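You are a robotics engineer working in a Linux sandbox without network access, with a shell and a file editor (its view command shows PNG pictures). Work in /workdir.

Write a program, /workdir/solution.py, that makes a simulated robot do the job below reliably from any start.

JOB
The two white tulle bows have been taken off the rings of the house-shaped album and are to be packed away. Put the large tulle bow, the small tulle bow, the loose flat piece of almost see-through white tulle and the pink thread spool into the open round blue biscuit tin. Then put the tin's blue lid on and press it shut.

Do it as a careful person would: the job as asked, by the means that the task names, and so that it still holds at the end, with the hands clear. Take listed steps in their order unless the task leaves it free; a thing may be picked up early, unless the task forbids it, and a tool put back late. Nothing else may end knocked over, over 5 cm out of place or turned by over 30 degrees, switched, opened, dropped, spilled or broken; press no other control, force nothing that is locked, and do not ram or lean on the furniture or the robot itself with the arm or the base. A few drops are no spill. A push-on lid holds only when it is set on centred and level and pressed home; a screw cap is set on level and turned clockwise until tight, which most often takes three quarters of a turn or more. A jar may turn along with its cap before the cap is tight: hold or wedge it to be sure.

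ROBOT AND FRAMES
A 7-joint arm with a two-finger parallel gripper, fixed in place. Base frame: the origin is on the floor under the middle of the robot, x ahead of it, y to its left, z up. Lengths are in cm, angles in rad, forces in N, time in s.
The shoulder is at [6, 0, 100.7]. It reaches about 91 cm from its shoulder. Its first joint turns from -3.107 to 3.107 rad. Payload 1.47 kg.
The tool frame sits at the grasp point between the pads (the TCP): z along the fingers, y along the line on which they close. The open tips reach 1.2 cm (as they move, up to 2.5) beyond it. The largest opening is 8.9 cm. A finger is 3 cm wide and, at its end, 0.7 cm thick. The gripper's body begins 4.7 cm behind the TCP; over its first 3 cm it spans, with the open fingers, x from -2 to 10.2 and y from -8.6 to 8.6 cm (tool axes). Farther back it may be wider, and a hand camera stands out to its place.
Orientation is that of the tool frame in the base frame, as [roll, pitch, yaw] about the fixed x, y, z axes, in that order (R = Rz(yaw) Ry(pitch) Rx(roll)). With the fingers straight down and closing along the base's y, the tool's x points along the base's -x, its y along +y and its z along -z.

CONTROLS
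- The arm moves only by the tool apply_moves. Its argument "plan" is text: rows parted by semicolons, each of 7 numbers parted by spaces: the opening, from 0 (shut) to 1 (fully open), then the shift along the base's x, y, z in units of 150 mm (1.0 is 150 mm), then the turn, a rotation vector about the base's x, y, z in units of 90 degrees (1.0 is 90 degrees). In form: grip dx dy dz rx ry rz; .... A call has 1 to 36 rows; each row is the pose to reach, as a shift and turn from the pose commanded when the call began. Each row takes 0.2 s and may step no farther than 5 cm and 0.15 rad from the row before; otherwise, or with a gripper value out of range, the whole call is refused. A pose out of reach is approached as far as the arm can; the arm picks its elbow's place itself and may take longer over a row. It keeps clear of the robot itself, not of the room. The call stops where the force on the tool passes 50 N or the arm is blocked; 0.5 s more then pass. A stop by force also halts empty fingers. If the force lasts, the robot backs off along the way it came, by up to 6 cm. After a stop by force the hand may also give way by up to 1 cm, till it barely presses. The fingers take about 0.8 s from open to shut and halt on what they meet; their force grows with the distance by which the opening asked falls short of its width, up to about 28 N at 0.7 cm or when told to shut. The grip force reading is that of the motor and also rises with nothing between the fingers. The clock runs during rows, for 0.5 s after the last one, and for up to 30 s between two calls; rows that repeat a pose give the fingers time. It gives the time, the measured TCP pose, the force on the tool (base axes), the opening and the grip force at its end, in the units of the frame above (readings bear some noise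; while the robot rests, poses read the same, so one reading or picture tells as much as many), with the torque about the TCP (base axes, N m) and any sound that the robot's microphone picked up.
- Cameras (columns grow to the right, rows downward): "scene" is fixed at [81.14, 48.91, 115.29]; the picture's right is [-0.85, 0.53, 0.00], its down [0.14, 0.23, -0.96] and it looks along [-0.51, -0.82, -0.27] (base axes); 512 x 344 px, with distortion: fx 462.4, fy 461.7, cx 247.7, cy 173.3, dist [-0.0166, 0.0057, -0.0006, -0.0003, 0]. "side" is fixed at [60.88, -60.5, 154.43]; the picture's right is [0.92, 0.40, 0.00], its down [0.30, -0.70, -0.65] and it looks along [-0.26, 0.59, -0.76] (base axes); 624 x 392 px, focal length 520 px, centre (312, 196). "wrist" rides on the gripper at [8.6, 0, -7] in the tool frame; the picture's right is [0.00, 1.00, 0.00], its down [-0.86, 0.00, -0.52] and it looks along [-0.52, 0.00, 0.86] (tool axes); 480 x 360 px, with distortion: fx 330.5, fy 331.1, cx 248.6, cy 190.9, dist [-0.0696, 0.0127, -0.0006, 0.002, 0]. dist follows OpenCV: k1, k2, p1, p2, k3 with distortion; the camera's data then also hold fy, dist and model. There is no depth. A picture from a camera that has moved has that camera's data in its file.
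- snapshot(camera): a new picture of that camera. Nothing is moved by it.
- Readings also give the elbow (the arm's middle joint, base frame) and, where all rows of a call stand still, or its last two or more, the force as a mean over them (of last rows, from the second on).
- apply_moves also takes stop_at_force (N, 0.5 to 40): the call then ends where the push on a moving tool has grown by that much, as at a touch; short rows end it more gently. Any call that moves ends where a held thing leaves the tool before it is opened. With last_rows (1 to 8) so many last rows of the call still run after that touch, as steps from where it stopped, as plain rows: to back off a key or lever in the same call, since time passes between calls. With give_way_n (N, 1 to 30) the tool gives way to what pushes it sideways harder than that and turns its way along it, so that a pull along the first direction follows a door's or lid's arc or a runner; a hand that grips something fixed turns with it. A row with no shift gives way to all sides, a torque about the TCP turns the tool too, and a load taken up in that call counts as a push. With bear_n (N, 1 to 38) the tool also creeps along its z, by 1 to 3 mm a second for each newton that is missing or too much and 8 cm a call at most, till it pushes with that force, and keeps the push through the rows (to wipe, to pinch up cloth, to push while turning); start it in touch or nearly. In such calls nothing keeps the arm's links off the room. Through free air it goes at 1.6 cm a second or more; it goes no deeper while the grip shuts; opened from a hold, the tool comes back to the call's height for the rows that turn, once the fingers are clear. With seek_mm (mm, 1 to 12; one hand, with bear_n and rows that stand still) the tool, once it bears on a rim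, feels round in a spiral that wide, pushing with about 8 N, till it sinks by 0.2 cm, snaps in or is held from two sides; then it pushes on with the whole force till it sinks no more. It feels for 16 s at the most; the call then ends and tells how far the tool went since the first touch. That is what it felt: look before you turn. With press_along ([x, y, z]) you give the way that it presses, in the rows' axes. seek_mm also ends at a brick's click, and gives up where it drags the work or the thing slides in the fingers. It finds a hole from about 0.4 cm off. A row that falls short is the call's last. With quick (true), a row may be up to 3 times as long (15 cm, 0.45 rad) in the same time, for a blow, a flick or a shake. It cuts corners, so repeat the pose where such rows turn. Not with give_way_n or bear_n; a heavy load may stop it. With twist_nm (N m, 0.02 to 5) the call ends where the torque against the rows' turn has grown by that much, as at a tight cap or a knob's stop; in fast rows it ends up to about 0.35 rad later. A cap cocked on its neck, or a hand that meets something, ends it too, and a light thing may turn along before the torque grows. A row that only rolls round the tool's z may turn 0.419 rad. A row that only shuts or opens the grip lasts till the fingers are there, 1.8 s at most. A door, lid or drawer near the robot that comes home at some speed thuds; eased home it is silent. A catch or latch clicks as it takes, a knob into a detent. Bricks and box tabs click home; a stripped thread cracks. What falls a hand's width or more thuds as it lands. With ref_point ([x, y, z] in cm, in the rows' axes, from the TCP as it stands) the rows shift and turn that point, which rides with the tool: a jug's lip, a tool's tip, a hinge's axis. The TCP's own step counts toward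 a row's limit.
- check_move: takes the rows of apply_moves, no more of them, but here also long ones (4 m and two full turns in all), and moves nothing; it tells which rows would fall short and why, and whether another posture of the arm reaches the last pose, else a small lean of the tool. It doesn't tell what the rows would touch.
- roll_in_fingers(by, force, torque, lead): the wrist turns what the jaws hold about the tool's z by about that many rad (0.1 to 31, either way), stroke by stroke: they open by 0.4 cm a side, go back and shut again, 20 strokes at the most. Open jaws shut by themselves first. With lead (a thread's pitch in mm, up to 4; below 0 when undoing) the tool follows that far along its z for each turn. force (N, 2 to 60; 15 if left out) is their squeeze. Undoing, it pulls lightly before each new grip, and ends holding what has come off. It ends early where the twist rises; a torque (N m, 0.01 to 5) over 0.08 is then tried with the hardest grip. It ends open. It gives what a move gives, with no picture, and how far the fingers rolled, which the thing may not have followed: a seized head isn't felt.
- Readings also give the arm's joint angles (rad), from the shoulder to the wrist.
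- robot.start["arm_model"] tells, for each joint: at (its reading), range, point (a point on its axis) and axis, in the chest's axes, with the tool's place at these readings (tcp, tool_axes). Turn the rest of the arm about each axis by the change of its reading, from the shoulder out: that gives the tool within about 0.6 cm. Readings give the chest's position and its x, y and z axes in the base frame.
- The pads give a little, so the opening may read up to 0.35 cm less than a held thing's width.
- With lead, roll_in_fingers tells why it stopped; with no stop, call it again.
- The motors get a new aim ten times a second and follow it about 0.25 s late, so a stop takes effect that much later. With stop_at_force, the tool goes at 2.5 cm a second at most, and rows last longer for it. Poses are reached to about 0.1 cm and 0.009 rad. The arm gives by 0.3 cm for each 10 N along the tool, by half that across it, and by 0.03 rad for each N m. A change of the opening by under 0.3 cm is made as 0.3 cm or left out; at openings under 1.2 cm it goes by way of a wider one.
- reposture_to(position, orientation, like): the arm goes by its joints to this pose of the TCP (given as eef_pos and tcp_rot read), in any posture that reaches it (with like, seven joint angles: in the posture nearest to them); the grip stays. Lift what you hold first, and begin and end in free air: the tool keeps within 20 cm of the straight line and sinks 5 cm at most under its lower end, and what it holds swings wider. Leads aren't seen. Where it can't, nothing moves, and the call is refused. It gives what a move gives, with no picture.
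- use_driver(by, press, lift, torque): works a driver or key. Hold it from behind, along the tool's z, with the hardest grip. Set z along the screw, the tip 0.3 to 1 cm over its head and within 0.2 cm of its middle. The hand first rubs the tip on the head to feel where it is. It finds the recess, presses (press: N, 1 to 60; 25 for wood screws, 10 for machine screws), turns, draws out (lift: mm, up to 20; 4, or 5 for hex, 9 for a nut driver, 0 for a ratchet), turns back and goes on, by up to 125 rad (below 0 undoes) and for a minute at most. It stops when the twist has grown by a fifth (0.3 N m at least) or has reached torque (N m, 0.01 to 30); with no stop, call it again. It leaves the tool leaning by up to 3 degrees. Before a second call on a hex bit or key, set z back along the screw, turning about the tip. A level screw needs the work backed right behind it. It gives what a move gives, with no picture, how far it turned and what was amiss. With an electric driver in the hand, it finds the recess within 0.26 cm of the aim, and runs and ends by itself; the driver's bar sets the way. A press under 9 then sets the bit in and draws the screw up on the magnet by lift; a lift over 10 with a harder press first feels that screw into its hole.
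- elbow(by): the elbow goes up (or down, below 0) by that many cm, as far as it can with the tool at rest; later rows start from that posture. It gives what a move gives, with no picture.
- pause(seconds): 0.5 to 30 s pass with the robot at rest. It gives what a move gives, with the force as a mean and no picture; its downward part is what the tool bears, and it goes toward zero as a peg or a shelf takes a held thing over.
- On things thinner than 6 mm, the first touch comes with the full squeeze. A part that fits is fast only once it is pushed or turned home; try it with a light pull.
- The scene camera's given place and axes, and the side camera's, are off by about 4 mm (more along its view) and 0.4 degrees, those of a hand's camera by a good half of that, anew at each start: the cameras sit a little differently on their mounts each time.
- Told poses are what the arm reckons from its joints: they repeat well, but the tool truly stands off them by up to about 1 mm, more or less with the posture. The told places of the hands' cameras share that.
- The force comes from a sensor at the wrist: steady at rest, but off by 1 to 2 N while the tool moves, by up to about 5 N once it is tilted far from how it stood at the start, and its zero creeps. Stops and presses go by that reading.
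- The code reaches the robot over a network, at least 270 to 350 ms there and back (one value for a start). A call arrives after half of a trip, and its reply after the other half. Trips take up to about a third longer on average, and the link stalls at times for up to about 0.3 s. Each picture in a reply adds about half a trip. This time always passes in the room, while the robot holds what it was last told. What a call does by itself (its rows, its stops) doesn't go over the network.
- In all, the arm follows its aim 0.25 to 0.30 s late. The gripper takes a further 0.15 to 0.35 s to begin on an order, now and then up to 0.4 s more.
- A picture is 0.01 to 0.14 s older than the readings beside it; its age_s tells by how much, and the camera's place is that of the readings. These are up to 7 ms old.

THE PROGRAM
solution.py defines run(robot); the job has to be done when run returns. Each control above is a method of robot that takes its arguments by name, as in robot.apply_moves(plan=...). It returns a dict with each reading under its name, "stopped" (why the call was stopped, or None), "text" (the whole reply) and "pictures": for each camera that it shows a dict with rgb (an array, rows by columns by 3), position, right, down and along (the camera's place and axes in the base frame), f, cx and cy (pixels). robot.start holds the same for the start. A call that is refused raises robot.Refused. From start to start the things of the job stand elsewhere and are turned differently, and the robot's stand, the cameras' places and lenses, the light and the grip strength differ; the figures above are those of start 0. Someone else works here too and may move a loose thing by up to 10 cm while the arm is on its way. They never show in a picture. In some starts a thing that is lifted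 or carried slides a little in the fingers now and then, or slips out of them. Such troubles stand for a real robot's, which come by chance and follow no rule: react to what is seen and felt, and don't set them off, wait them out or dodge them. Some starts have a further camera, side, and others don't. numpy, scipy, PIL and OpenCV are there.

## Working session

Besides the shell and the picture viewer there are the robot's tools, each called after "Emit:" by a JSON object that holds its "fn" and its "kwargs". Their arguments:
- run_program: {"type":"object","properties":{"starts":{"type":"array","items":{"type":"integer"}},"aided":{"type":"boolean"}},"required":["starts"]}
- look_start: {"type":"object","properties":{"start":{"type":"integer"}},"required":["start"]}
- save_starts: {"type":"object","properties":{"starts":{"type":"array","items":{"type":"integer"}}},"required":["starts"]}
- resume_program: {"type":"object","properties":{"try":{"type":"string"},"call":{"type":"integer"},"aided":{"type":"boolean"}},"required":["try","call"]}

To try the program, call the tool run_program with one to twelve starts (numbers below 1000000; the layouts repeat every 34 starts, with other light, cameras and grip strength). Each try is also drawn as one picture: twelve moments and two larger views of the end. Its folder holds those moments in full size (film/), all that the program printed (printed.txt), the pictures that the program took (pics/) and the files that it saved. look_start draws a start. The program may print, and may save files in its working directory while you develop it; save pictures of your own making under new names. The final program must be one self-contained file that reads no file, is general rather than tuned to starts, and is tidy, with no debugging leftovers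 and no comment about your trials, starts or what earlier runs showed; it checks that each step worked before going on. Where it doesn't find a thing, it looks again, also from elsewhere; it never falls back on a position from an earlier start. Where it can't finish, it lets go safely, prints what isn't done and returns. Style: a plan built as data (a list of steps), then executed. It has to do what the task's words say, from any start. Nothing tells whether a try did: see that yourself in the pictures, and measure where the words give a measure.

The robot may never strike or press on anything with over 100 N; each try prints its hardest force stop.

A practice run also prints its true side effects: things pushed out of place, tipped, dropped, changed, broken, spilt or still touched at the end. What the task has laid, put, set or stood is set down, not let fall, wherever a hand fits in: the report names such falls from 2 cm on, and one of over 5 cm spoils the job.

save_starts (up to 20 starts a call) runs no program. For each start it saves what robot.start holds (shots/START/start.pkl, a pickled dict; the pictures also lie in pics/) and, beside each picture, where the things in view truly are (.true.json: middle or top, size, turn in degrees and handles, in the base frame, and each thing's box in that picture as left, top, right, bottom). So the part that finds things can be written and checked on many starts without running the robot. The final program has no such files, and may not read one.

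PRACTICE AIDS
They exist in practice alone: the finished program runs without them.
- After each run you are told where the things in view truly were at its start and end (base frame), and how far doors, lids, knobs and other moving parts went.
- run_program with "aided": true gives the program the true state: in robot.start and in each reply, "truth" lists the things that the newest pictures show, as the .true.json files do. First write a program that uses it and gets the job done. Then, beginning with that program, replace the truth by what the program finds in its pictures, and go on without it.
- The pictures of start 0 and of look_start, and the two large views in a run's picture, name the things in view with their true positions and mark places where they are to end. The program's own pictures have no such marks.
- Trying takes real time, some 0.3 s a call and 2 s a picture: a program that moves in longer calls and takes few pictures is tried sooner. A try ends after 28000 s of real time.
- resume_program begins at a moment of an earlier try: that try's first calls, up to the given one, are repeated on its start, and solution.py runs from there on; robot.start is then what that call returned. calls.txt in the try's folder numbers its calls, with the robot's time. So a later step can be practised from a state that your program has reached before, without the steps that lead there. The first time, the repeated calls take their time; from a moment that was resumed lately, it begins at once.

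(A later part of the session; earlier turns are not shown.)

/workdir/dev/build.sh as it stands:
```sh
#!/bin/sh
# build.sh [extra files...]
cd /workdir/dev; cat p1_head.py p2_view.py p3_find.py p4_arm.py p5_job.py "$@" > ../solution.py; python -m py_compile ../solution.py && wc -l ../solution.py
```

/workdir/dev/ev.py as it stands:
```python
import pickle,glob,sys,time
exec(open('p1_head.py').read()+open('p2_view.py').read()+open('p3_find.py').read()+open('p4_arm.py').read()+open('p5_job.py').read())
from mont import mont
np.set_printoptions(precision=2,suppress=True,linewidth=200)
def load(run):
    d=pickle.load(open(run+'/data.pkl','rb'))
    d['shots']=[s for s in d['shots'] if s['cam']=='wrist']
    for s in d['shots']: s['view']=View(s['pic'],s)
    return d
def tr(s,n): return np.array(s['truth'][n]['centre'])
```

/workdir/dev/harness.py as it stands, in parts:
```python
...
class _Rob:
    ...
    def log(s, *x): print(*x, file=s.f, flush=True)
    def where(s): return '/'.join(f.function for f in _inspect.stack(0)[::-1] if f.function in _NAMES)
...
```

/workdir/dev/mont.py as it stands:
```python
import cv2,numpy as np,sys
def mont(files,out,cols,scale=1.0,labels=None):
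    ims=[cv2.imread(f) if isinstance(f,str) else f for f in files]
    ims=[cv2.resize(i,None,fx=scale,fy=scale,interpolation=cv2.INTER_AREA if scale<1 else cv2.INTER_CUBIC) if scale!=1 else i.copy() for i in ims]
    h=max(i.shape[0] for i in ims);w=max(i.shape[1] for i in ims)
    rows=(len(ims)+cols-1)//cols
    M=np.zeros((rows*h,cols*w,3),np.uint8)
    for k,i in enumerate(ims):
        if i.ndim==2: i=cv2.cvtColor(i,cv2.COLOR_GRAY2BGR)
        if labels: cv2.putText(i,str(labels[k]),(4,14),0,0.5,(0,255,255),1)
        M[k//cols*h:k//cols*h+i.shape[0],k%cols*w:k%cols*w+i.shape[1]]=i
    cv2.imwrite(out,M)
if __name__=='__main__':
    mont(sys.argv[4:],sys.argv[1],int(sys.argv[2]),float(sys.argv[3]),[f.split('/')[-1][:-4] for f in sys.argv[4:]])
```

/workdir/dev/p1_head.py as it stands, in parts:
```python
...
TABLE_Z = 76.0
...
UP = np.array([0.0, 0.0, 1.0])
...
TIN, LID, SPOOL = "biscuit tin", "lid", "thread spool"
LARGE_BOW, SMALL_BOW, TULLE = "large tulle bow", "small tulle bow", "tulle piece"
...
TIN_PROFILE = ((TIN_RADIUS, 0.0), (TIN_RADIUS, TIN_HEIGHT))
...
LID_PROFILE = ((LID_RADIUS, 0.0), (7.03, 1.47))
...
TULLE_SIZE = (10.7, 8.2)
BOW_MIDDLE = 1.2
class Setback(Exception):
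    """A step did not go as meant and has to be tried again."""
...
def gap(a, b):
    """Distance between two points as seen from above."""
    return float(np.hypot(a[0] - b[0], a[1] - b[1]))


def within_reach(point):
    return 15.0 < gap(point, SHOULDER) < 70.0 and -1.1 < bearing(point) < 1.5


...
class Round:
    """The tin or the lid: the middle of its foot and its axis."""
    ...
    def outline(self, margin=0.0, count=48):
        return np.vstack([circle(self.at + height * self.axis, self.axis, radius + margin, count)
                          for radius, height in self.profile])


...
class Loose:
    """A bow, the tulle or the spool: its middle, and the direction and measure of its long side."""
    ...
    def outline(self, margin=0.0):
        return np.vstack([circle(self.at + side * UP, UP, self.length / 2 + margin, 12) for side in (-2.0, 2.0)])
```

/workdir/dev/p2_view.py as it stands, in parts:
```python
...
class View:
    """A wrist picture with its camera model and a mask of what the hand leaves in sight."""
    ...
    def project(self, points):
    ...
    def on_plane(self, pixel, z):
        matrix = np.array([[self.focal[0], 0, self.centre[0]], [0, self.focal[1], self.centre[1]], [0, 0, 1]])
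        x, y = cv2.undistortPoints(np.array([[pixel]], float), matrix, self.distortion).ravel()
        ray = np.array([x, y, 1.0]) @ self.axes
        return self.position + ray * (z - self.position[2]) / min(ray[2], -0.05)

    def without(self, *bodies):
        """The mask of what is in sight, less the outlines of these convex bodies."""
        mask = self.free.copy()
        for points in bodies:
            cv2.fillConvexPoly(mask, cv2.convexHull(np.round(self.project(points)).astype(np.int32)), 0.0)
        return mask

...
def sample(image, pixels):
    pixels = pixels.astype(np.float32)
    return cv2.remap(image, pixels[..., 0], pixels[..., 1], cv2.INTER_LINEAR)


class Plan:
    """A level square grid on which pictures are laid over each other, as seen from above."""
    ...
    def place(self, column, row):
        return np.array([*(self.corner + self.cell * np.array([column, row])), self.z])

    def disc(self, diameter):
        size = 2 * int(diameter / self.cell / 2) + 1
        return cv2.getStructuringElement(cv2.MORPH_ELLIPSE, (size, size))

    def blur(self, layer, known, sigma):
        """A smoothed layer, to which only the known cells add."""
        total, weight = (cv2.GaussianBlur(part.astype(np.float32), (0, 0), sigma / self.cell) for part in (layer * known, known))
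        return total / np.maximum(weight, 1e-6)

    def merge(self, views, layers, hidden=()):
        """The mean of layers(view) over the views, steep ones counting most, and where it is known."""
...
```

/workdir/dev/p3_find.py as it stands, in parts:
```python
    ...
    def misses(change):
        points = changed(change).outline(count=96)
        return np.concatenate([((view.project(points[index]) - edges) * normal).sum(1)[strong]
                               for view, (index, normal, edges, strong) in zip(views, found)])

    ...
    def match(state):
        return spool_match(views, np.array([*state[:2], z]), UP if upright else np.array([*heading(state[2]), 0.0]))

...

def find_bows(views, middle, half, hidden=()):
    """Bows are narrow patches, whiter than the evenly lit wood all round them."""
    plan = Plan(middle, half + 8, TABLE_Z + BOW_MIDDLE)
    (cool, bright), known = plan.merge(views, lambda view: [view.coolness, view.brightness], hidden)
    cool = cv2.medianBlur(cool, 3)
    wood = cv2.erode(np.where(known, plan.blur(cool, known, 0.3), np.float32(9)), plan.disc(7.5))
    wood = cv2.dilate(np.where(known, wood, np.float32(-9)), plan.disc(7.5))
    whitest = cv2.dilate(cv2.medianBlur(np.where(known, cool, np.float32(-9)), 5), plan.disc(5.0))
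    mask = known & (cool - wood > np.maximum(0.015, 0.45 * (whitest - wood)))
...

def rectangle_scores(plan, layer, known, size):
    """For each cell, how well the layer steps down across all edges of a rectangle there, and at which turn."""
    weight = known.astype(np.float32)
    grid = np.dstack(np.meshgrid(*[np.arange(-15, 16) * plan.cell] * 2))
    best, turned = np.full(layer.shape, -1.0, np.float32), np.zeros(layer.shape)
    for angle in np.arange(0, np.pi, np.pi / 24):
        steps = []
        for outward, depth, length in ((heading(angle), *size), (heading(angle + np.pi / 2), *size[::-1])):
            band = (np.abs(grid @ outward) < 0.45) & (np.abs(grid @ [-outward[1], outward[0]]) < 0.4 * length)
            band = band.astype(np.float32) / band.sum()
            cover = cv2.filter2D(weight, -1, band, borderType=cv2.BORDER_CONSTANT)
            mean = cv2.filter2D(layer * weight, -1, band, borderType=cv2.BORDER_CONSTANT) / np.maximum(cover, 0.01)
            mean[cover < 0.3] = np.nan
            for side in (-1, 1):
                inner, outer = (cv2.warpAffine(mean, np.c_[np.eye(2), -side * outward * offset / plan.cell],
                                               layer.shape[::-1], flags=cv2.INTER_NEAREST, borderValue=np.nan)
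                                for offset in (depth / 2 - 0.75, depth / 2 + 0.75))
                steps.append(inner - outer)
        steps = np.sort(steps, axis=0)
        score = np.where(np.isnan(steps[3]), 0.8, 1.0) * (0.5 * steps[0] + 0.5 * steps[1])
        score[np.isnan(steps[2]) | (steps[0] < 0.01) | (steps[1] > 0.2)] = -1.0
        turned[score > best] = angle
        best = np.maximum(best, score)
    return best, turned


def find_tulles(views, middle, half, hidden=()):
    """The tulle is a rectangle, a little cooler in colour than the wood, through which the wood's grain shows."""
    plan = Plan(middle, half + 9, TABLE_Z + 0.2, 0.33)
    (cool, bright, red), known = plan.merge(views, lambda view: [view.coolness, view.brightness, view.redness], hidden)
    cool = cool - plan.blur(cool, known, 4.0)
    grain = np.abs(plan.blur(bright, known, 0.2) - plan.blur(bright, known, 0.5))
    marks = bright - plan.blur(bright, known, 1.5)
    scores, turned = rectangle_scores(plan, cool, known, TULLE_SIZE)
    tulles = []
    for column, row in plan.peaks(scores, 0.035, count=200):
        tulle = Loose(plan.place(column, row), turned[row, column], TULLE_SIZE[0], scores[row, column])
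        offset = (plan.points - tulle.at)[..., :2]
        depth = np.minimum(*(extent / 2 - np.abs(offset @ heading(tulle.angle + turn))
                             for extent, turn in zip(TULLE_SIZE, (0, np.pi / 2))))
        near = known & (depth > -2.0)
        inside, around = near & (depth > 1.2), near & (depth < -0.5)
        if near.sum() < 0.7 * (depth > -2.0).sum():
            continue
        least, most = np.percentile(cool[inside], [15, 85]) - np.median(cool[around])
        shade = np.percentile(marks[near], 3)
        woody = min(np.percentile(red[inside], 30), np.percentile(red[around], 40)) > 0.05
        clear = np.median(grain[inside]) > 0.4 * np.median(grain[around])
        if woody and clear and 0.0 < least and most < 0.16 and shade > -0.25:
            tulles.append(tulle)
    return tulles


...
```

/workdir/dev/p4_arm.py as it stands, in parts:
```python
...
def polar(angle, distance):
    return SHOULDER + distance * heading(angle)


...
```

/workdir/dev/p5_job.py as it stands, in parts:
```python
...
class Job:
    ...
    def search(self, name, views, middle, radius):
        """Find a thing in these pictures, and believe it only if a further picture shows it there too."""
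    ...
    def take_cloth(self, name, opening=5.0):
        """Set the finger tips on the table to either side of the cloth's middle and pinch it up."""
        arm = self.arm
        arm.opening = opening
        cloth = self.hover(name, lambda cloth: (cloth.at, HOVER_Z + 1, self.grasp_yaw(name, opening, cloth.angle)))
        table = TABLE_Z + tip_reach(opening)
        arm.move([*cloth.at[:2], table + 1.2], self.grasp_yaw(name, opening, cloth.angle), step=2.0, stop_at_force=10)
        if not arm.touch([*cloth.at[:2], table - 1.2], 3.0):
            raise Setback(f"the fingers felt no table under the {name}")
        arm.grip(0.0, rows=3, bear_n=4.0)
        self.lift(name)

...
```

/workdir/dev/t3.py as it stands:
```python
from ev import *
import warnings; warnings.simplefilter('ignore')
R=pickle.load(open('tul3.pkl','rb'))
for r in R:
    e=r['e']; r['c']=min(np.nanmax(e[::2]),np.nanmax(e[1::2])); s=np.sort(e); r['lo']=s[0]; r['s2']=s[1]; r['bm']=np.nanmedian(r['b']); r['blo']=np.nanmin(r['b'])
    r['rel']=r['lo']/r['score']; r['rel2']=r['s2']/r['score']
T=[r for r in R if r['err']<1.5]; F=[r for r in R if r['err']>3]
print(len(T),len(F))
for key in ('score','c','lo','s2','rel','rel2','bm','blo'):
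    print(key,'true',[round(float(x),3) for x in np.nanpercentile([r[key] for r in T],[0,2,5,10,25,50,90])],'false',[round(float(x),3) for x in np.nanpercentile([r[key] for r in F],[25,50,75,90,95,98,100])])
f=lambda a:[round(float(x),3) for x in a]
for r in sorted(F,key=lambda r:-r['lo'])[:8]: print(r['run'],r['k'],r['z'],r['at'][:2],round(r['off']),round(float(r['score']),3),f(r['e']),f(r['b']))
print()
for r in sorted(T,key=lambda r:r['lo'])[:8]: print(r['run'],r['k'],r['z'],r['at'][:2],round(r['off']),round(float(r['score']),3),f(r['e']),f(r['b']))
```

```bash
cd /workdir/dev; cat >> t3.py <<'E'
print('----')
for name,fn in dict(a=lambda r:r['s2']>0.05,b=lambda r:r['s2']>0.05 and r['rel2']>0.75,c=lambda r:r['s2']>0.05 and r['bm']<0.09,d=lambda r:r['s2']>0.045 and r['lo']+r['s2']>0.08,e=lambda r:r['s2']>0.05 and r['lo']+r['s2']>0.08 and r['bm']<0.09,f=lambda r:r['s2']>0.05 and r['lo']>0.035,g=lambda r:r['s2']>0.045 and r['lo']>0.03).items():
    print(name,sum(map(fn,T)),sum(map(fn,F)),'central',sum(fn(r) for r in T if r['off']<8),'/',sum(r['off']<8 for r in T),sum(fn(r) for r in F if r['off']<8),'/',sum(r['off']<8 for r in F))
for r in sorted([r for r in F if r['off']<8],key=lambda r:-r['s2'])[:8]: print(r['run'],r['k'],r['z'],r['at'][:2],round(r['off']),round(float(r['score']),3),f(r['e']))
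print()
for r in sorted([r for r in T if r['off']<8],key=lambda r:r['lo']+r['s2'])[:8]: print(r['run'],r['k'],r['z'],r['at'][:2],round(r['off']),round(float(r['score']),3),f(r['e']))
E
python t3.py | sed -n '/----/,$p'
```

```text
----
a 221 28 central 76 / 76 3 / 21
b 221 25 central 76 / 76 3 / 21
c 213 7 central 73 / 76 0 / 21
d 217 15 central 75 / 76 0 / 21
e 209 2 central 72 / 76 0 / 21
f 199 2 central 74 / 76 0 / 21
g 200 5 central 74 / 76 0 / 21
010_start16 35 101.96 [26.19  0.54] 7 0.051 [0.056, 0.133, 0.018, 0.116]
010_start16 68 101.91 [26.57  0.94] 6 0.042 [0.054, 0.136, 0.016, 0.111]
010_start16 34 88.05 [25.25  1.34] 1 0.055 [0.084, 0.025, 0.121, 0.051]
010_start16 30 102.03 [24.93  1.57] 5 0.062 [0.071, 0.019, 0.112, 0.05]
009_start22 2 105.97 [30.18  3.47] 7 0.057 [0.132, 0.017, 0.109, 0.046]
010_start16 63 101.99 [24.95  1.7 ] 5 0.061 [0.062, 0.02, 0.113, 0.046]
009_start22 63 87.9 [28.88  3.32] 2 0.04 [0.326, 0.045, 0.088, 0.018]
009_start5 9 105.03 [12.15 42.59] 8 0.042 [0.044, 0.097, 0.012, 0.086]

009_start33 23 101.95 [40.79 -5.72] 5 0.058 [0.002, 0.139, 0.073, 0.081]
009_start33 19 101.98 [40.62 -5.42] 5 0.057 [0.01, 0.143, 0.073, 0.081]
006_start4 3 105.99 [40.41 -5.48] 7 0.062 [0.066, 0.076, 0.066, 0.047]
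010_start19 43 105.95 [39.94 -0.49] 6 0.064 [0.067, 0.077, 0.069, 0.056]
010_start19 3 105.97 [40.08 -0.27] 7 0.064 [0.071, 0.076, 0.07, 0.055]
010_start19 19 103.01 [39.83 -0.19] 6 0.062 [0.068, 0.075, 0.074, 0.058]
008_start0 5 105.05 [ 35.69 -28.79] 8 0.071 [0.08, 0.091, 0.071, 0.058]
006_start6 3 105.99 [40.84 -0.03] 7 0.077 [0.07, 0.085, 0.076, 0.059]
```

```bash
cd /workdir/dev; python - <<'E'
s=open('p3_find.py').read()
a='''def find_tulles(views'''
b='''def crispness(view, tulle, hidden):
    """How sharply the colour steps at the weakest edges of this rectangle: shadows and the wood's grain fall short."""
    layer, free = cv2.GaussianBlur(view.coolness, (0, 0), 0.7), view.without(*hidden)
    slope, offset, along = np.meshgrid(np.linspace(-0.2, 0.2, 11), np.linspace(-1.5, 1.5, 25), np.linspace(-0.4, 0.4, 40),
                                       indexing="ij")
    steps = []
    for side in range(4):
        depth, length = TULLE_SIZE[::-1] if side % 2 else TULLE_SIZE
        turn = Rotation.from_euler("z", tulle.angle + side * np.pi / 2)
        lines = np.stack([depth / 2 + offset + slope * along * length, along * length, 0 * along], -1)
        pixels = view.project(turn.apply(lines.reshape(-1, 3)) + tulle.at).reshape(-1, 40, 2)
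        cool = np.ma.array(sample(layer, pixels), mask=sample(free, pixels) < 0.99).reshape(slope.shape)
        step = cool[:, :-4] - cool[:, 4:]
        seen = step.count(2) > 15
        if seen.any():
            steps.append(np.ma.median(step, axis=2)[seen].max())
    return np.average(sorted(steps)[:2], weights=[1, 2]) if len(steps) > 2 else 0.0


def find_tulles(views'''
assert s.count(a)==1; s=s.replace(a,b)
a='''        tulle = Loose(plan.place(column, row), turned[row, column], TULLE_SIZE[0], scores[row, column])
'''
b='''        tulle = Loose(plan.place(column, row), turned[row, column], TULLE_SIZE[0])
'''
assert s.count(a)==1; s=s.replace(a,b)
a='''            tulles.append(tulle)
    return tulles
'''
b='''            tulle.score = max(crispness(view, tulle, hidden) for view in views)
            tulles.append(tulle)
    return sorted((tulle for tulle in tulles if tulle.score > 0.045), key=lambda tulle: -tulle.score)
'''
assert s.count(a)==1; s=s.replace(a,b)
open('p3_find.py','w').write(s)
E
cat > t5.py <<'E'
from ev import *
from multiprocessing import Pool
def work(run):
    d=load(run); S=d['shots']; s=S[12]; T=S[15]['truth']
    hid=[Round(TIN_PROFILE,np.array([*tr(s,TIN)[:2],76.])).outline(.3),Round(LID_PROFILE,tr(s,LID)-1.7*UP).outline(.3),Loose(tr(s,SPOOL),0,4.3).outline(.3)]
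    V=[x['view'] for x in S[:10]]; t0=time.process_time()
    R=[t for t in find_tulles(V,polar(.3,25),68,hid) if within_reach(t.at)]
    return run[8:],round(time.process_time()-t0,1),[(round(gap(t.at,tr(s,TULLE)),1),round(float(t.score),3)) for t in R]
if __name__=='__main__':
    with Pool(2) as p:
        for r in p.map(work,sorted(glob.glob('../runs/00[89]_*')+glob.glob('../runs/010_*')),1): print(*r)
E
python t5.py
cat > t6.py <<'E'
from ev import *
out=[]
for run in sorted(glob.glob('../runs/00[689]_*')+glob.glob('../runs/010_*')):
    S=load(run)['shots']
    for k,s in enumerate(S[:70]):
        T=s['truth']
        if TIN not in T or s['gripper_width']<3: continue
        hid=[Round(TIN_PROFILE,np.array([*tr(s,TIN)[:2],76.])).outline(.3)]
        if LID in T: hid.append(Round(LID_PROFILE,tr(s,LID)-1.7*UP).outline(.3))
        if SPOOL in T: hid.append(Loose(tr(s,SPOOL),0,4.3).outline(.3))
        mid=s['view'].on_plane((248,150),76)
        for n in (LARGE_BOW,SMALL_BOW):
            if n in T and gap(tr(s,n),tr(s,TIN))>8 and gap(tr(s,n),mid)<(9 if s['eef_pos'][2]>95 else 4):
                out.append(dict(run=run[8:],k=k,name=n,at=tr(s,n),hid=hid,s={q:s[q] for q in ('pic','eef_pos','tcp_rot','gripper_width')}))
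pickle.dump(out,open('bows.pkl','wb')); print(len(out))
E
python t6.py
```

```text
008_start0 2.7 [(0.2, 0.08), (39.8, 0.065)]
008_start22 2.8 [(0.4, 0.11), (15.6, 0.06)]
008_start26 2.6 [(0.1, 0.076)]
008_start33 2.6 [(0.6, 0.074)]
008_start5 2.4 [(0.2, 0.074)]
008_start8 2.3 [(0.3, 0.088)]
009_start22 2.8 [(0.4, 0.102), (15.6, 0.057)]
009_start26 2.5 [(0.1, 0.074)]
009_start33 2.5 [(0.6, 0.073), (50.0, 0.054)]
009_start5 2.1 [(0.2, 0.074)]
010_start12 2.3 [(0.4, 0.079)]
010_start14 2.2 [(0.1, 0.087)]
010_start16 2.3 [(16.2, 0.1), (0.4, 0.087)]
010_start17 2.2 [(0.1, 0.072)]
010_start18 2.4 [(0.7, 0.085)]
010_start19 2.3 [(0.5, 0.07)]
010_start22 2.4 [(0.4, 0.1), (15.6, 0.055)]
010_start7 2.1 [(0.8, 0.08)]
164
```

```bash
cd /workdir/dev; python - <<'E'
s=open('p3_find.py').read()
a='''            tulle.score = max(crispness(view, tulle, hidden) for view in views)
            tulles.append(tulle)
    return sorted((tulle for tulle in tulles if tulle.score > 0.045), key=lambda tulle: -tulle.score)
'''
b='''            tulles.append(tulle)
    return [tulle for tulle in tulles if any(crispness(view, tulle, hidden) > 0.045 for view in views)]
'''
assert s.count(a)==1; s=s.replace(a,b)
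open('p3_find.py','w').write(s)
E
python t5.py | tr '\n' ';' | sed 's/, 0.0)/)/g'; echo
cat > t7.py <<'E'
from ev import *
B=pickle.load(open('bows.pkl','rb'))
def evalall(mod=None,verbose=False):
    res={LARGE_BOW:[],SMALL_BOW:[]}; bad=[]; fp=0
    for i,b in enumerate(B):
        v=View(b['s']['pic'],b['s'])
        if mod: mod(v)
        R=find_bows([v],b['at'],4,b['hid']); r=[x for x in R if gap(x.at,b['at'])<3.5]
        ok=bool(r) and gap(r[0].at,b['at'])<1.3 and ((r[0].length>8.8)==(b['name']==LARGE_BOW))
        res[b['name']].append((bool(r),ok,r[0].length if r else np.nan))
        if not ok: bad.append((i,b['run'],b['k'],b['name'][0],(round(gap(r[0].at,b['at']),1),round(float(r[0].length),1)) if r else None))
    print({n[:5]:(len(x),int(np.sum(x,0)[0]),int(np.sum(x,0)[1]),np.nanpercentile(np.array(x)[:,2],[0,10,90,100]).round(1).tolist()) for n,x in res.items()})
    if verbose: print(bad)
    return bad
if __name__=='__main__':
    bad=evalall(verbose=True)
    ims=[]
    for i,*_ in bad[:6]:
        b=B[i]; v=View(b['s']['pic'],b['s']); c=v.project(b['at']).astype(int); h=70 if b['s']['eef_pos'][2]>95 else 120
        crop=lambda a:cv2.resize(cv2.getRectSubPix(np.ascontiguousarray(a),(2*h,2*h),tuple(map(float,c))),(220,220))
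        def g(a,sp):
            a=crop(cv2.GaussianBlur(a,(0,0),1)); return np.clip(128+(a-np.median(a))/sp*128,0,255).astype(np.uint8)
        L=np.log(v.rgb+4)
        ims+=[crop(v.rgb[...,::-1]).astype(np.uint8),g(v.coolness,.2),g(L[...,2]-L[...,1],.08),g(L[...,1]-L[...,0],.12),g(L[...,0],.15)]
    mont(ims,'m.png',5)
E
python t7.py
```

```text
008_start0 2.3 [(0.2), (39.8)];008_start22 2.3 [(0.4), (15.6)];008_start26 2.5 [(0.1)];008_start33 2.3 [(0.6)];008_start5 2.0 [(0.2)];008_start8 2.1 [(0.3)];009_start22 2.6 [(0.4), (15.6)];009_start26 2.4 [(0.1)];009_start33 2.4 [(0.6), (50.0)];009_start5 2.3 [(0.2)];010_start12 2.2 [(0.4)];010_start14 2.3 [(0.1)];010_start16 2.3 [(0.4), (16.2)];010_start17 2.3 [(0.1)];010_start18 2.3 [(0.7)];010_start19 2.2 [(0.5)];010_start22 2.3 [(0.4), (15.6)];010_start7 2.1 [(0.8)];
{'large': (108, 99, 95, [5.6, 10.0, 10.8, 10.8]), 'small': (56, 56, 56, [7.2, 7.2, 7.7, 7.8])}
[(10, '006_start10', 20, 'l', None), (26, '006_start22', 20, 'l', None), (37, '006_start27', 20, 'l', (3.1, 5.6)), (67, '008_start22', 10, 'l', None), (71, '008_start22', 25, 'l', None), (96, '009_start22', 10, 'l', None), (143, '010_start19', 14, 'l', None), (145, '010_start19', 29, 'l', (2.0, 7.5)), (148, '010_start19', 37, 'l', None), (149, '010_start19', 38, 'l', (2.0, 7.7)), (150, '010_start19', 39, 'l', None), (151, '010_start19', 47, 'l', (1.8, 7.2)), (154, '010_start22', 10, 'l', None)]
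```

View /workdir/dev/m.png

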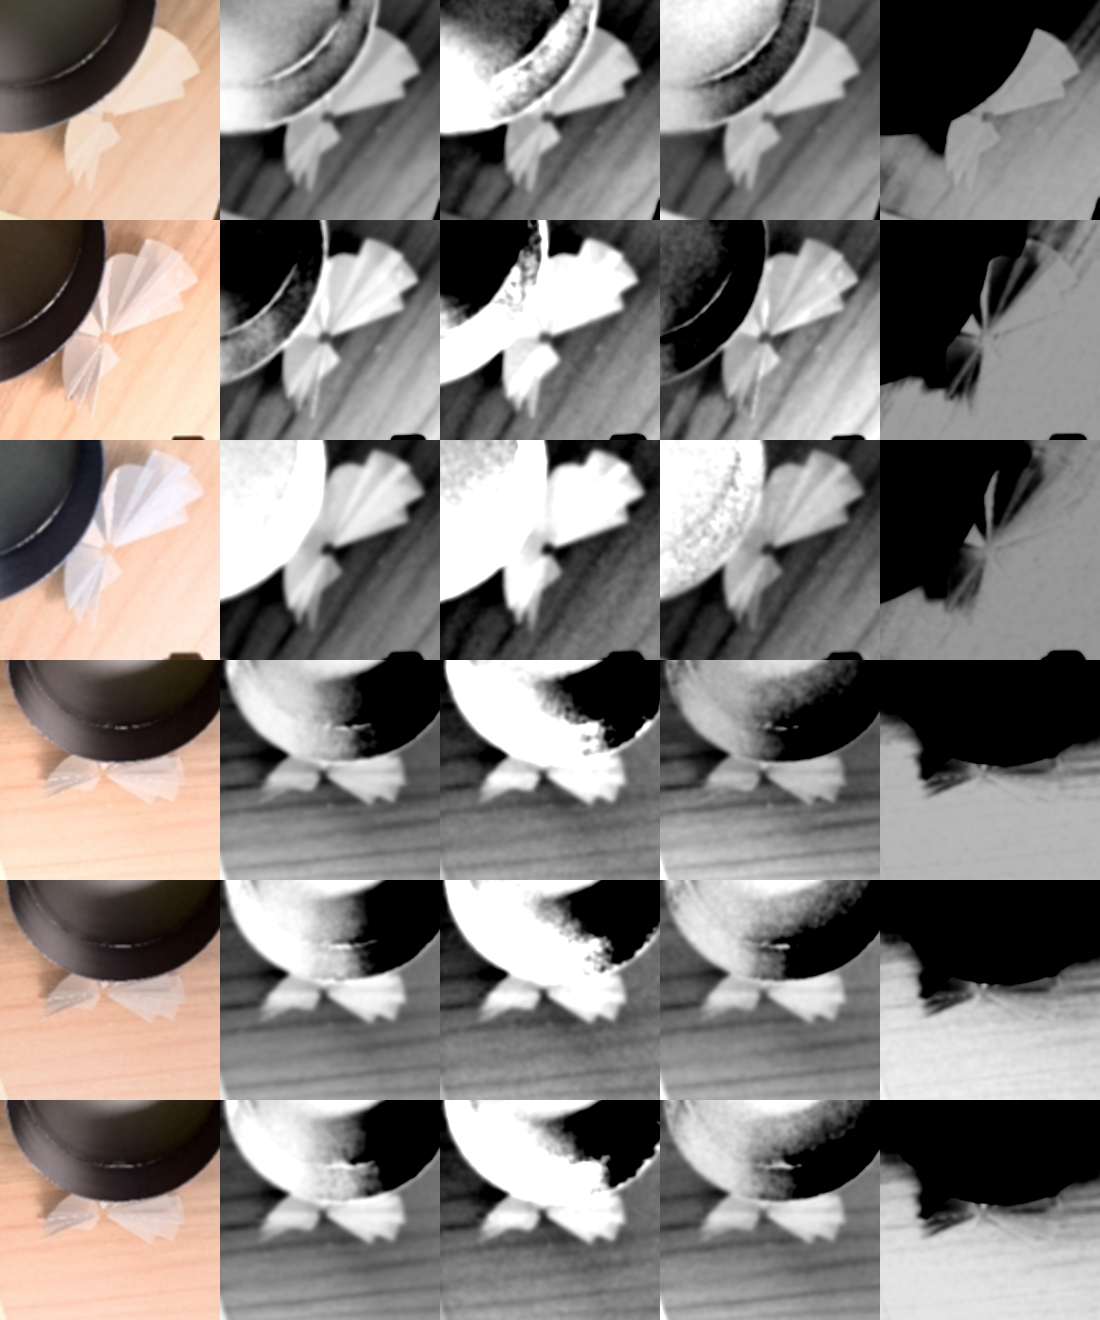

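```bash
cd /workdir/dev; sed -i 's/bad\[:6\]/bad[6:10]/' t7.py; python t7.py >/dev/null
```

```text
(no output)
```

View /workdir/dev/m.png

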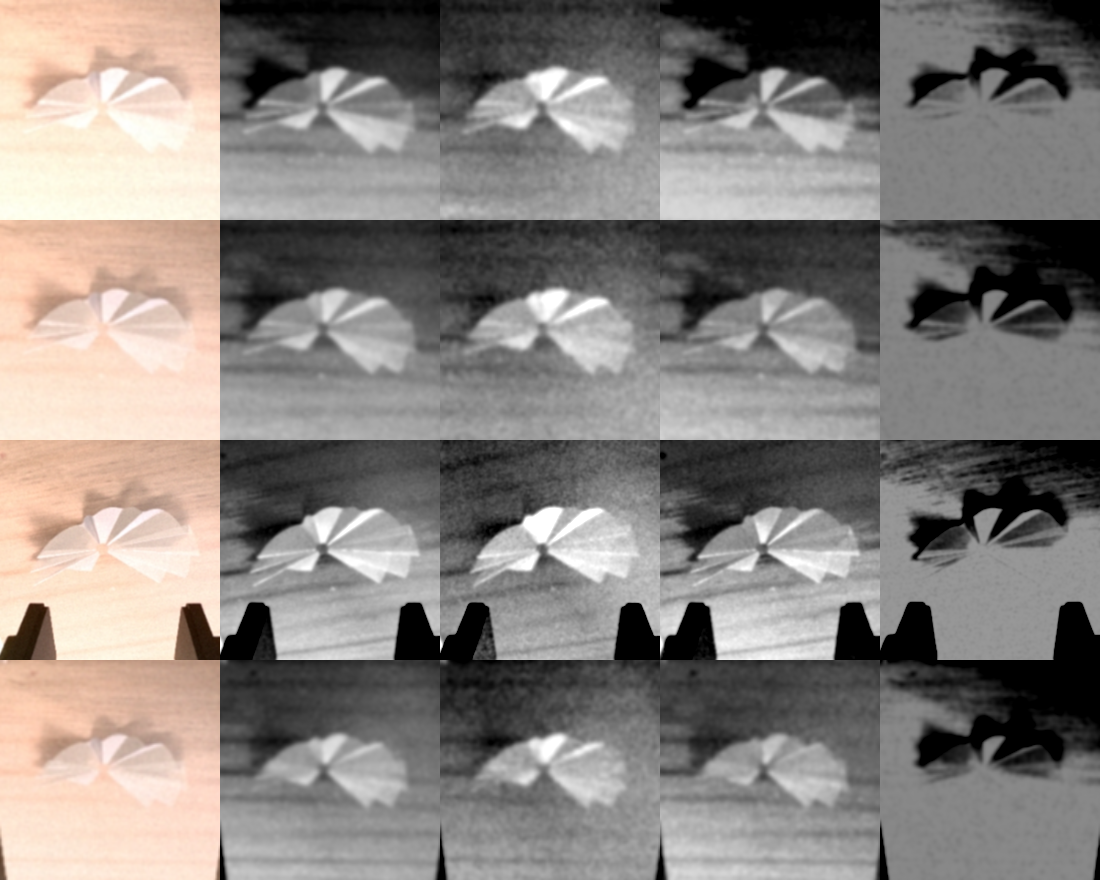

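```bash
cd /workdir/dev; cp p3_find.py p3_find.bak1; python - <<'E'
s=open('p3_find.py').read()
i=s.index('def find_bows'); j=s.index('def rectangle_scores')
new='''def white_patches(plan, whiteness, known):
    """Patches that are whiter than the wood near them: their cells, and the cells of a band round them."""
    wood = cv2.erode(np.where(known, plan.blur(whiteness, known, 0.3), np.float32(9)), plan.disc(7.5))
    wood = cv2.dilate(np.where(known, wood, np.float32(-9)), plan.disc(7.5))
    whitest = cv2.dilate(cv2.medianBlur(np.where(known, whiteness, np.float32(-9)), 5), plan.disc(5.0))
    mask = known & (whiteness - wood > np.maximum(0.015, 0.45 * (whitest - wood)))
    mask = cv2.morphologyEx(mask.astype(np.uint8), cv2.MORPH_CLOSE, plan.disc(1.0))
    count, labels, stats, _ = cv2.connectedComponentsWithStats(cv2.morphologyEx(mask, cv2.MORPH_OPEN, plan.disc(1.5)))
    for blob in range(1, count):
        if 16 < stats[blob, cv2.CC_STAT_AREA] * plan.cell ** 2 < 44:
            inside = (labels == blob).astype(np.uint8)
            around = cv2.dilate(inside, plan.disc(4.0)) > cv2.dilate(inside, plan.disc(1.0))
            if known[around].mean() > 0.55:
                yield inside > 0, around & known


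def find_bows(views, middle, half, hidden=()):
    """Bows are narrow white patches on evenly lit wood. Glare cuts off the red, so blue over green is tried too."""
    plan = Plan(middle, half + 8, TABLE_Z + BOW_MIDDLE)
    (cool, bright, red), known = plan.merge(views, lambda view: [view.coolness, view.brightness, view.redness], hidden)
    bows = []
    for whiteness in (cv2.medianBlur(cool, 3), cv2.medianBlur(2.0 * (cool + red), 3)):
        for inside, around in white_patches(plan, whiteness, known):
            contrast = np.median(whiteness[inside]) - np.percentile(whiteness[around], 70)
            shade = min(np.percentile(bright[inside], 15), np.percentile(bright[around], 20)) - np.median(bright[around])
            cells = np.argwhere(inside)[:, ::-1].astype(float)
            axes = np.linalg.eigh(np.cov(cells.T))[1]
            spread = (cells - cells.mean(0)) @ axes
            width, length = np.ptp(spread, axis=0) * plan.cell
            centre = cells.mean(0) + axes[:, 1] * (spread[:, 1].min() + spread[:, 1].max()) / 2
            white = contrast > 0.045 and -0.4 < np.median(cool[inside]) < 0.2
            if white and shade > -0.45 and 3.0 < width < 6.4 and 5.5 < length < 12.5:
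                area = len(cells) * plan.cell ** 2
                bows.append(Loose(plan.place(*centre), np.arctan2(axes[1, 1], axes[0, 1]), length, contrast * area))
    bows.sort(key=lambda bow: -bow.score)
    return [bow for rank, bow in enumerate(bows) if all(gap(bow.at, better.at) > 3.0 for better in bows[:rank])]


'''
open('p3_find.py','w').write(s[:i]+new+s[j:])
E
python t7.py
cat > t8.py <<'E'
from ev import *
from multiprocessing import Pool
def work(run):
    d=load(run); S=d['shots']; s=S[12]; s=dict(truth={**S[15]['truth'],**S[12]['truth']})
    hid=[Round(TIN_PROFILE,np.array([*tr(s,TIN)[:2],76.])).outline(.3),Round(LID_PROFILE,tr(s,LID)-1.7*UP).outline(.3),Loose(tr(s,SPOOL),0,4.3).outline(.3)]
    V=[x['view'] for x in S[:10]]
    R=[t for t in find_bows(V,polar(.3,25),68,hid) if within_reach(t.at)]
    def lab(t):
        for n in (LARGE_BOW,SMALL_BOW):
            if gap(t.at,tr(s,n))<3: return n[0].upper()+'%.1f'%gap(t.at,tr(s,n))
        return str(t.at[:2].round().astype(int))
    return run[8:],' '.join('%s/%.1f/%.1f'%(lab(t),t.length,t.score) for t in R)
if __name__=='__main__':
    with Pool(2) as p:
        for r in p.map(work,sorted(glob.glob('../runs/00[89]_*')+glob.glob('../runs/01*')),1): print(*r)
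E
python t8.py
```

```text
{'large': (108, 102, 96, [5.6, 10.2, 10.8, 11.1]), 'small': (56, 56, 56, [7.2, 7.2, 7.7, 7.8])}
[(10, '006_start10', 20, 'l', None), (26, '006_start22', 20, 'l', None), (37, '006_start27', 20, 'l', (3.1, 5.6)), (67, '008_start22', 10, 'l', None), (71, '008_start22', 25, 'l', None), (96, '009_start22', 10, 'l', None), (143, '010_start19', 14, 'l', (1.9, 7.5)), (145, '010_start19', 29, 'l', (1.9, 7.5)), (149, '010_start19', 38, 'l', (2.0, 7.7)), (150, '010_start19', 39, 'l', (2.0, 7.2)), (151, '010_start19', 47, 'l', (1.9, 7.5)), (154, '010_start22', 10, 'l', None)]
008_start0 S0.6/7.8/5.1 L0.6/10.2/3.2
008_start22 [ 9 25]/12.3/10.9 S0.8/8.1/7.0 L0.3/10.2/5.5
008_start26 S0.4/7.7/6.4 L0.7/10.0/4.9 [ 58 -18]/11.3/1.2
008_start33 S0.5/8.2/10.1 L0.6/10.5/9.2 [ 8 26]/9.6/9.1 [39 57]/6.7/1.1
008_start5 S0.3/7.9/6.0 L0.6/10.4/4.1
008_start8 S0.7/7.8/7.3 L0.5/10.3/7.2
009_start22 S0.7/7.9/7.2 L0.3/10.2/5.4
009_start26 S0.4/7.7/6.4 L0.7/9.9/4.9
009_start33 S0.5/8.2/10.1 L0.6/10.5/9.5 [ 8 26]/9.6/9.0
009_start5 S0.3/7.9/6.1 L0.8/10.2/4.2
010_start12 L0.8/10.2/9.4 [ 8 25]/10.8/7.0 S0.5/7.6/6.7 [13 44]/6.3/1.4
010_start14 S0.4/8.0/7.0 L0.7/10.3/6.0
010_start16 L0.5/10.2/7.0 S0.5/7.5/6.6
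010_start17 L0.5/10.5/6.3 S0.6/7.6/6.2
010_start18 S0.8/7.8/8.6 L0.7/10.2/8.4
010_start19 S0.7/7.9/4.0 L0.7/9.4/2.1
010_start22 S0.8/8.2/7.1 L0.3/10.2/5.4
010_start7 S0.5/7.9/5.9 L0.8/9.9/3.2 [73  3]/6.5/1.2
```

```bash
cd /workdir/dev; cat > t9.py <<'E'
import t7
from t7 import *
src=open('p3_find.py').read()
for reps in ([('0.45 * (whitest','0.38 * (whitest')],[('MORPH_CLOSE, plan.disc(1.0)','MORPH_CLOSE, plan.disc(1.5)')],[('0.45 * (whitest','0.38 * (whitest'),('MORPH_CLOSE, plan.disc(1.0)','MORPH_CLOSE, plan.disc(1.5)')],[('0.45 * (whitest','0.33 * (whitest')]):
    s=src
    for a,b in reps: assert a in s; s=s.replace(a,b)
    exec(s,t7.__dict__); print(reps); bad=evalall(); print([(b[1][4:],b[2],b[4]) for b in bad if b[0] not in (10,26,37,67,71,96,154)])
E
python t9.py
```

```text
[('0.45 * (whitest', '0.38 * (whitest')]
{'large': (108, 102, 100, [5.6, 10.2, 10.8, 11.1]), 'small': (56, 56, 56, [7.2, 7.3, 7.8, 8.0])}
[('start19', 38, (2.0, 7.7))]
[('MORPH_CLOSE, plan.disc(1.0)', 'MORPH_CLOSE, plan.disc(1.5)')]
{'large': (108, 103, 102, [5.6, 10.2, 10.8, 11.1]), 'small': (56, 56, 56, [7.2, 7.2, 7.8, 7.8])}
[]
[('0.45 * (whitest', '0.38 * (whitest'), ('MORPH_CLOSE, plan.disc(1.0)', 'MORPH_CLOSE, plan.disc(1.5)')]
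{'large': (108, 103, 102, [5.6, 10.3, 10.8, 11.4]), 'small': (56, 56, 56, [7.2, 7.3, 7.8, 8.0])}
[]
[('0.45 * (whitest', '0.33 * (whitest')]
{'large': (108, 102, 101, [5.6, 10.5, 10.8, 11.7]), 'small': (56, 54, 54, [7.2, 7.3, 7.9, 8.0])}
[('start15', 12, None), ('start19', 31, None)]
```

```bash
cd /workdir/dev; sed -i 's/0.45 \* (whitest/0.42 * (whitest/; s/MORPH_CLOSE, plan.disc(1.0)/MORPH_CLOSE, plan.disc(1.5)/' p3_find.py; python t7.py | head -1; python t8.py | awk '{printf "%s; ", $0}' | cut -c1-1500; echo; cat > lg.py <<'E'
import sys,re,glob
for r in sys.argv[1:]:
    L=open(r+'/log.txt').read().split('\n')
    def get(tag,f): return [f(l) for l in L if re.match(r'\d+ \S*'+tag+' ',l) and 'SNAP' not in l]
    z=lambda l:float(re.search(r'\[[-\d.]+, [-\d.]+, ([-\d.]+)\]',l)[1]); w=lambda l:float(re.search(r' w ([-\d.]+)',l)[1])
    print(r.split('/')[-1][4:],'w',get('lift/rise',w),get('put_in_tin',w)[1::2],'spool',get('take_spool/grip',z),get('put_in_tin/touch',z),'lid',get('take_lid/grip',z),get('seat_lid/touch',z),get('seat_lid/grip',z),get('put_lid_on/grip',z),get('press_lid_shut/grip',z)[1:],[l.split()[1].split('/')[-2:][0]+':'+re.search('heard: ([\w, ]*)',l)[1] for l in L if 'heard' in l])
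E
python lg.py ../runs/009_* ../runs/010_*
```

```text
{'large': (108, 103, 102, [5.6, 10.2, 10.8, 11.1]), 'small': (56, 56, 56, [7.1, 7.3, 7.8, 7.8])}
008_start0 S0.5/7.9/5.3 L0.6/10.2/3.3; 008_start22 S0.8/8.1/7.1 L0.3/10.2/5.5; 008_start26 S0.4/7.7/6.5 L0.6/10.0/5.1; 008_start33 S0.5/8.2/10.1 L0.6/10.5/9.5 [ 8 26]/9.6/9.2; 008_start5 S0.3/7.9/6.1 L0.6/10.4/4.3; 008_start8 S0.7/7.9/7.5 L0.5/10.3/7.4; 009_start22 S0.7/7.9/7.3 L0.4/10.4/5.7; 009_start26 S0.4/7.9/6.7 L0.7/10.0/5.1; 009_start33 S0.5/8.2/10.1 L0.6/10.5/9.6 [ 8 26]/9.6/9.0; 009_start5 S0.3/8.0/6.3 L0.6/10.5/4.3; 010_start12 L0.7/10.2/9.9 [ 8 25]/10.8/7.5 S0.4/7.8/6.8; 010_start14 S0.4/8.0/7.1 L0.7/10.3/6.2; 010_start16 L0.5/10.2/7.1 S0.5/7.7/6.7; 010_start17 L0.5/10.5/6.4 S0.6/7.7/6.2; 010_start18 S0.8/7.8/8.8 L0.7/10.2/8.5; 010_start19 S0.7/7.9/4.1 L0.2/10.2/2.5; 010_start22 S0.8/8.2/7.1 L0.3/10.2/5.6; 010_start7 S0.6/7.9/6.1 L0.8/9.9/3.3 [72  3]/6.6/0.8; 

start22 w [0.24, 0.2, 0.2] [0.24, 0.2, 0.2] spool [] [] lid [] [] [] [] [] []
start26 w [0.23, 0.23, 0.17, 2.77, 2.05] [0.23, 0.23, 0.17] spool [80.09] [80.49] lid [80.44] [84.08] [] [83.98] [85.4] ['put_lid_on:snap']
start33 w [0.28, 0.28, 0.16, 2.76, 2.0] [0.28, 0.28, 0.16] spool [80.24] [80.63] lid [80.46] [84.01] [] [83.99] [85.32] ['put_lid_on:snap']
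start5 w [0.35, 0.23, 0.16, 2.73, 2.07] [0.2, 0.23, 0.16] spool [80.23, 80.19] [80.64] lid [80.46] [84.15] [] [84.0] [85.43] ['put_lid_on:snap']
start12 w [0.21, 0.21, 0.21, 2.71, 2.05] [0.21, 0.23, 0.21] spool [80.17] [80.6] lid [80.4] [84.03] [] [84.02] [85.34] ['seat_lid:snap']
start14 w [0.2, 0.25, 0.2, 2.75, 2.08] [0.2, 0.28, 0.2] spool [80.16] [80.58] lid [80.44] [83.95] [] [83.86] [85.36] ['put_lid_on:snap']
start16 w [0.24, 0.24, 0.15, 2.75, 2.09] [0.24, 0.24, 0.15] spool [80.22] [80.64] lid [80.49] [84.09] [] [83.96] [85.39] ['seat_lid:snap']
start17 w [0.29, 0.23, 0.2, 2.73, 2.0] [0.32, 0.29, 0.2] spool [80.16] [80.56] lid [80.42] [83.95] [] [83.9] [85.39] ['put_lid_on:snap']
start18 w [0.2, 0.24, 0.16, 2.72, 2.12] [0.24, 0.24, 0.16] spool [80.28] [80.73] lid [80.54] [84.26] [] [83.94] [85.33] ['put_lid_on:snap']
start19 w [0.27, 0.23, 0.17, 2.73, 2.04] [0.27, 0.23, 0.17] spool [80.18] [80.6] lid [80.45] [84.11] [] [84.06] [85.33] ['put_lid_on:snap']
start22 w [0.24, 0.2, 0.15, 2.73, 2.0] [0.29, 0.2, 0.15] spool [80.19] [80.67] lid [80.47] [84.11] [] [84.01] [85.33] ['seat_lid:snap']
start7 w [0.23, 0.32, 0.21, 2.73, 2.04] [0.23, 0.32, 0.21] spool [80.25] [80.7] lid [80.45] [84.2] [] [84.04] [85.33] ['put_lid_on:snap']Traceback (most recent call last):
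  File "/workdir/dev/t7.py", line 25, in <module>
    mont(ims,'m.png',5)
    ~~~~^^^^^^^^^^^^^^^
  File "/workdir/dev/mont.py", line 5, in mont
    h=max(i.shape[0] for i in ims);w=max(i.shape[1] for i in ims)
ValueError: max() iterable argument is empty
/workdir/dev/lg.py:6: SyntaxWarning: invalid escape sequence '\w'
  print(r.split('/')[-1][4:],'w',get('lift/rise',w),get('put_in_tin',w)[1::2],'spool',get('take_spool/grip',z),get('put_in_tin/touch',z),'lid',get('take_lid/grip',z),get('seat_lid/touch',z),get('seat_lid/grip',z),get('put_lid_on/grip',z),get('press_lid_shut/grip',z)[1:],[l.split()[1].split('/')[-2:][0]+':'+re.search('heard: ([\w, ]*)',l)[1] for l in L if 'heard' in l])
```

```bash
cd /workdir/dev; python - <<'E'
s=open('p5_job.py').read()
a="""            raise Setback(f"the fingers felt no table under the {name}")
"""
b="""            self.misses.append((name, cloth.at))
"""+a
assert s.count(a)==1; s=s.replace(a,b)
open('p5_job.py','w').write(s)
E
./build.sh harness.py
```

```text
1040 ../solution.py
```

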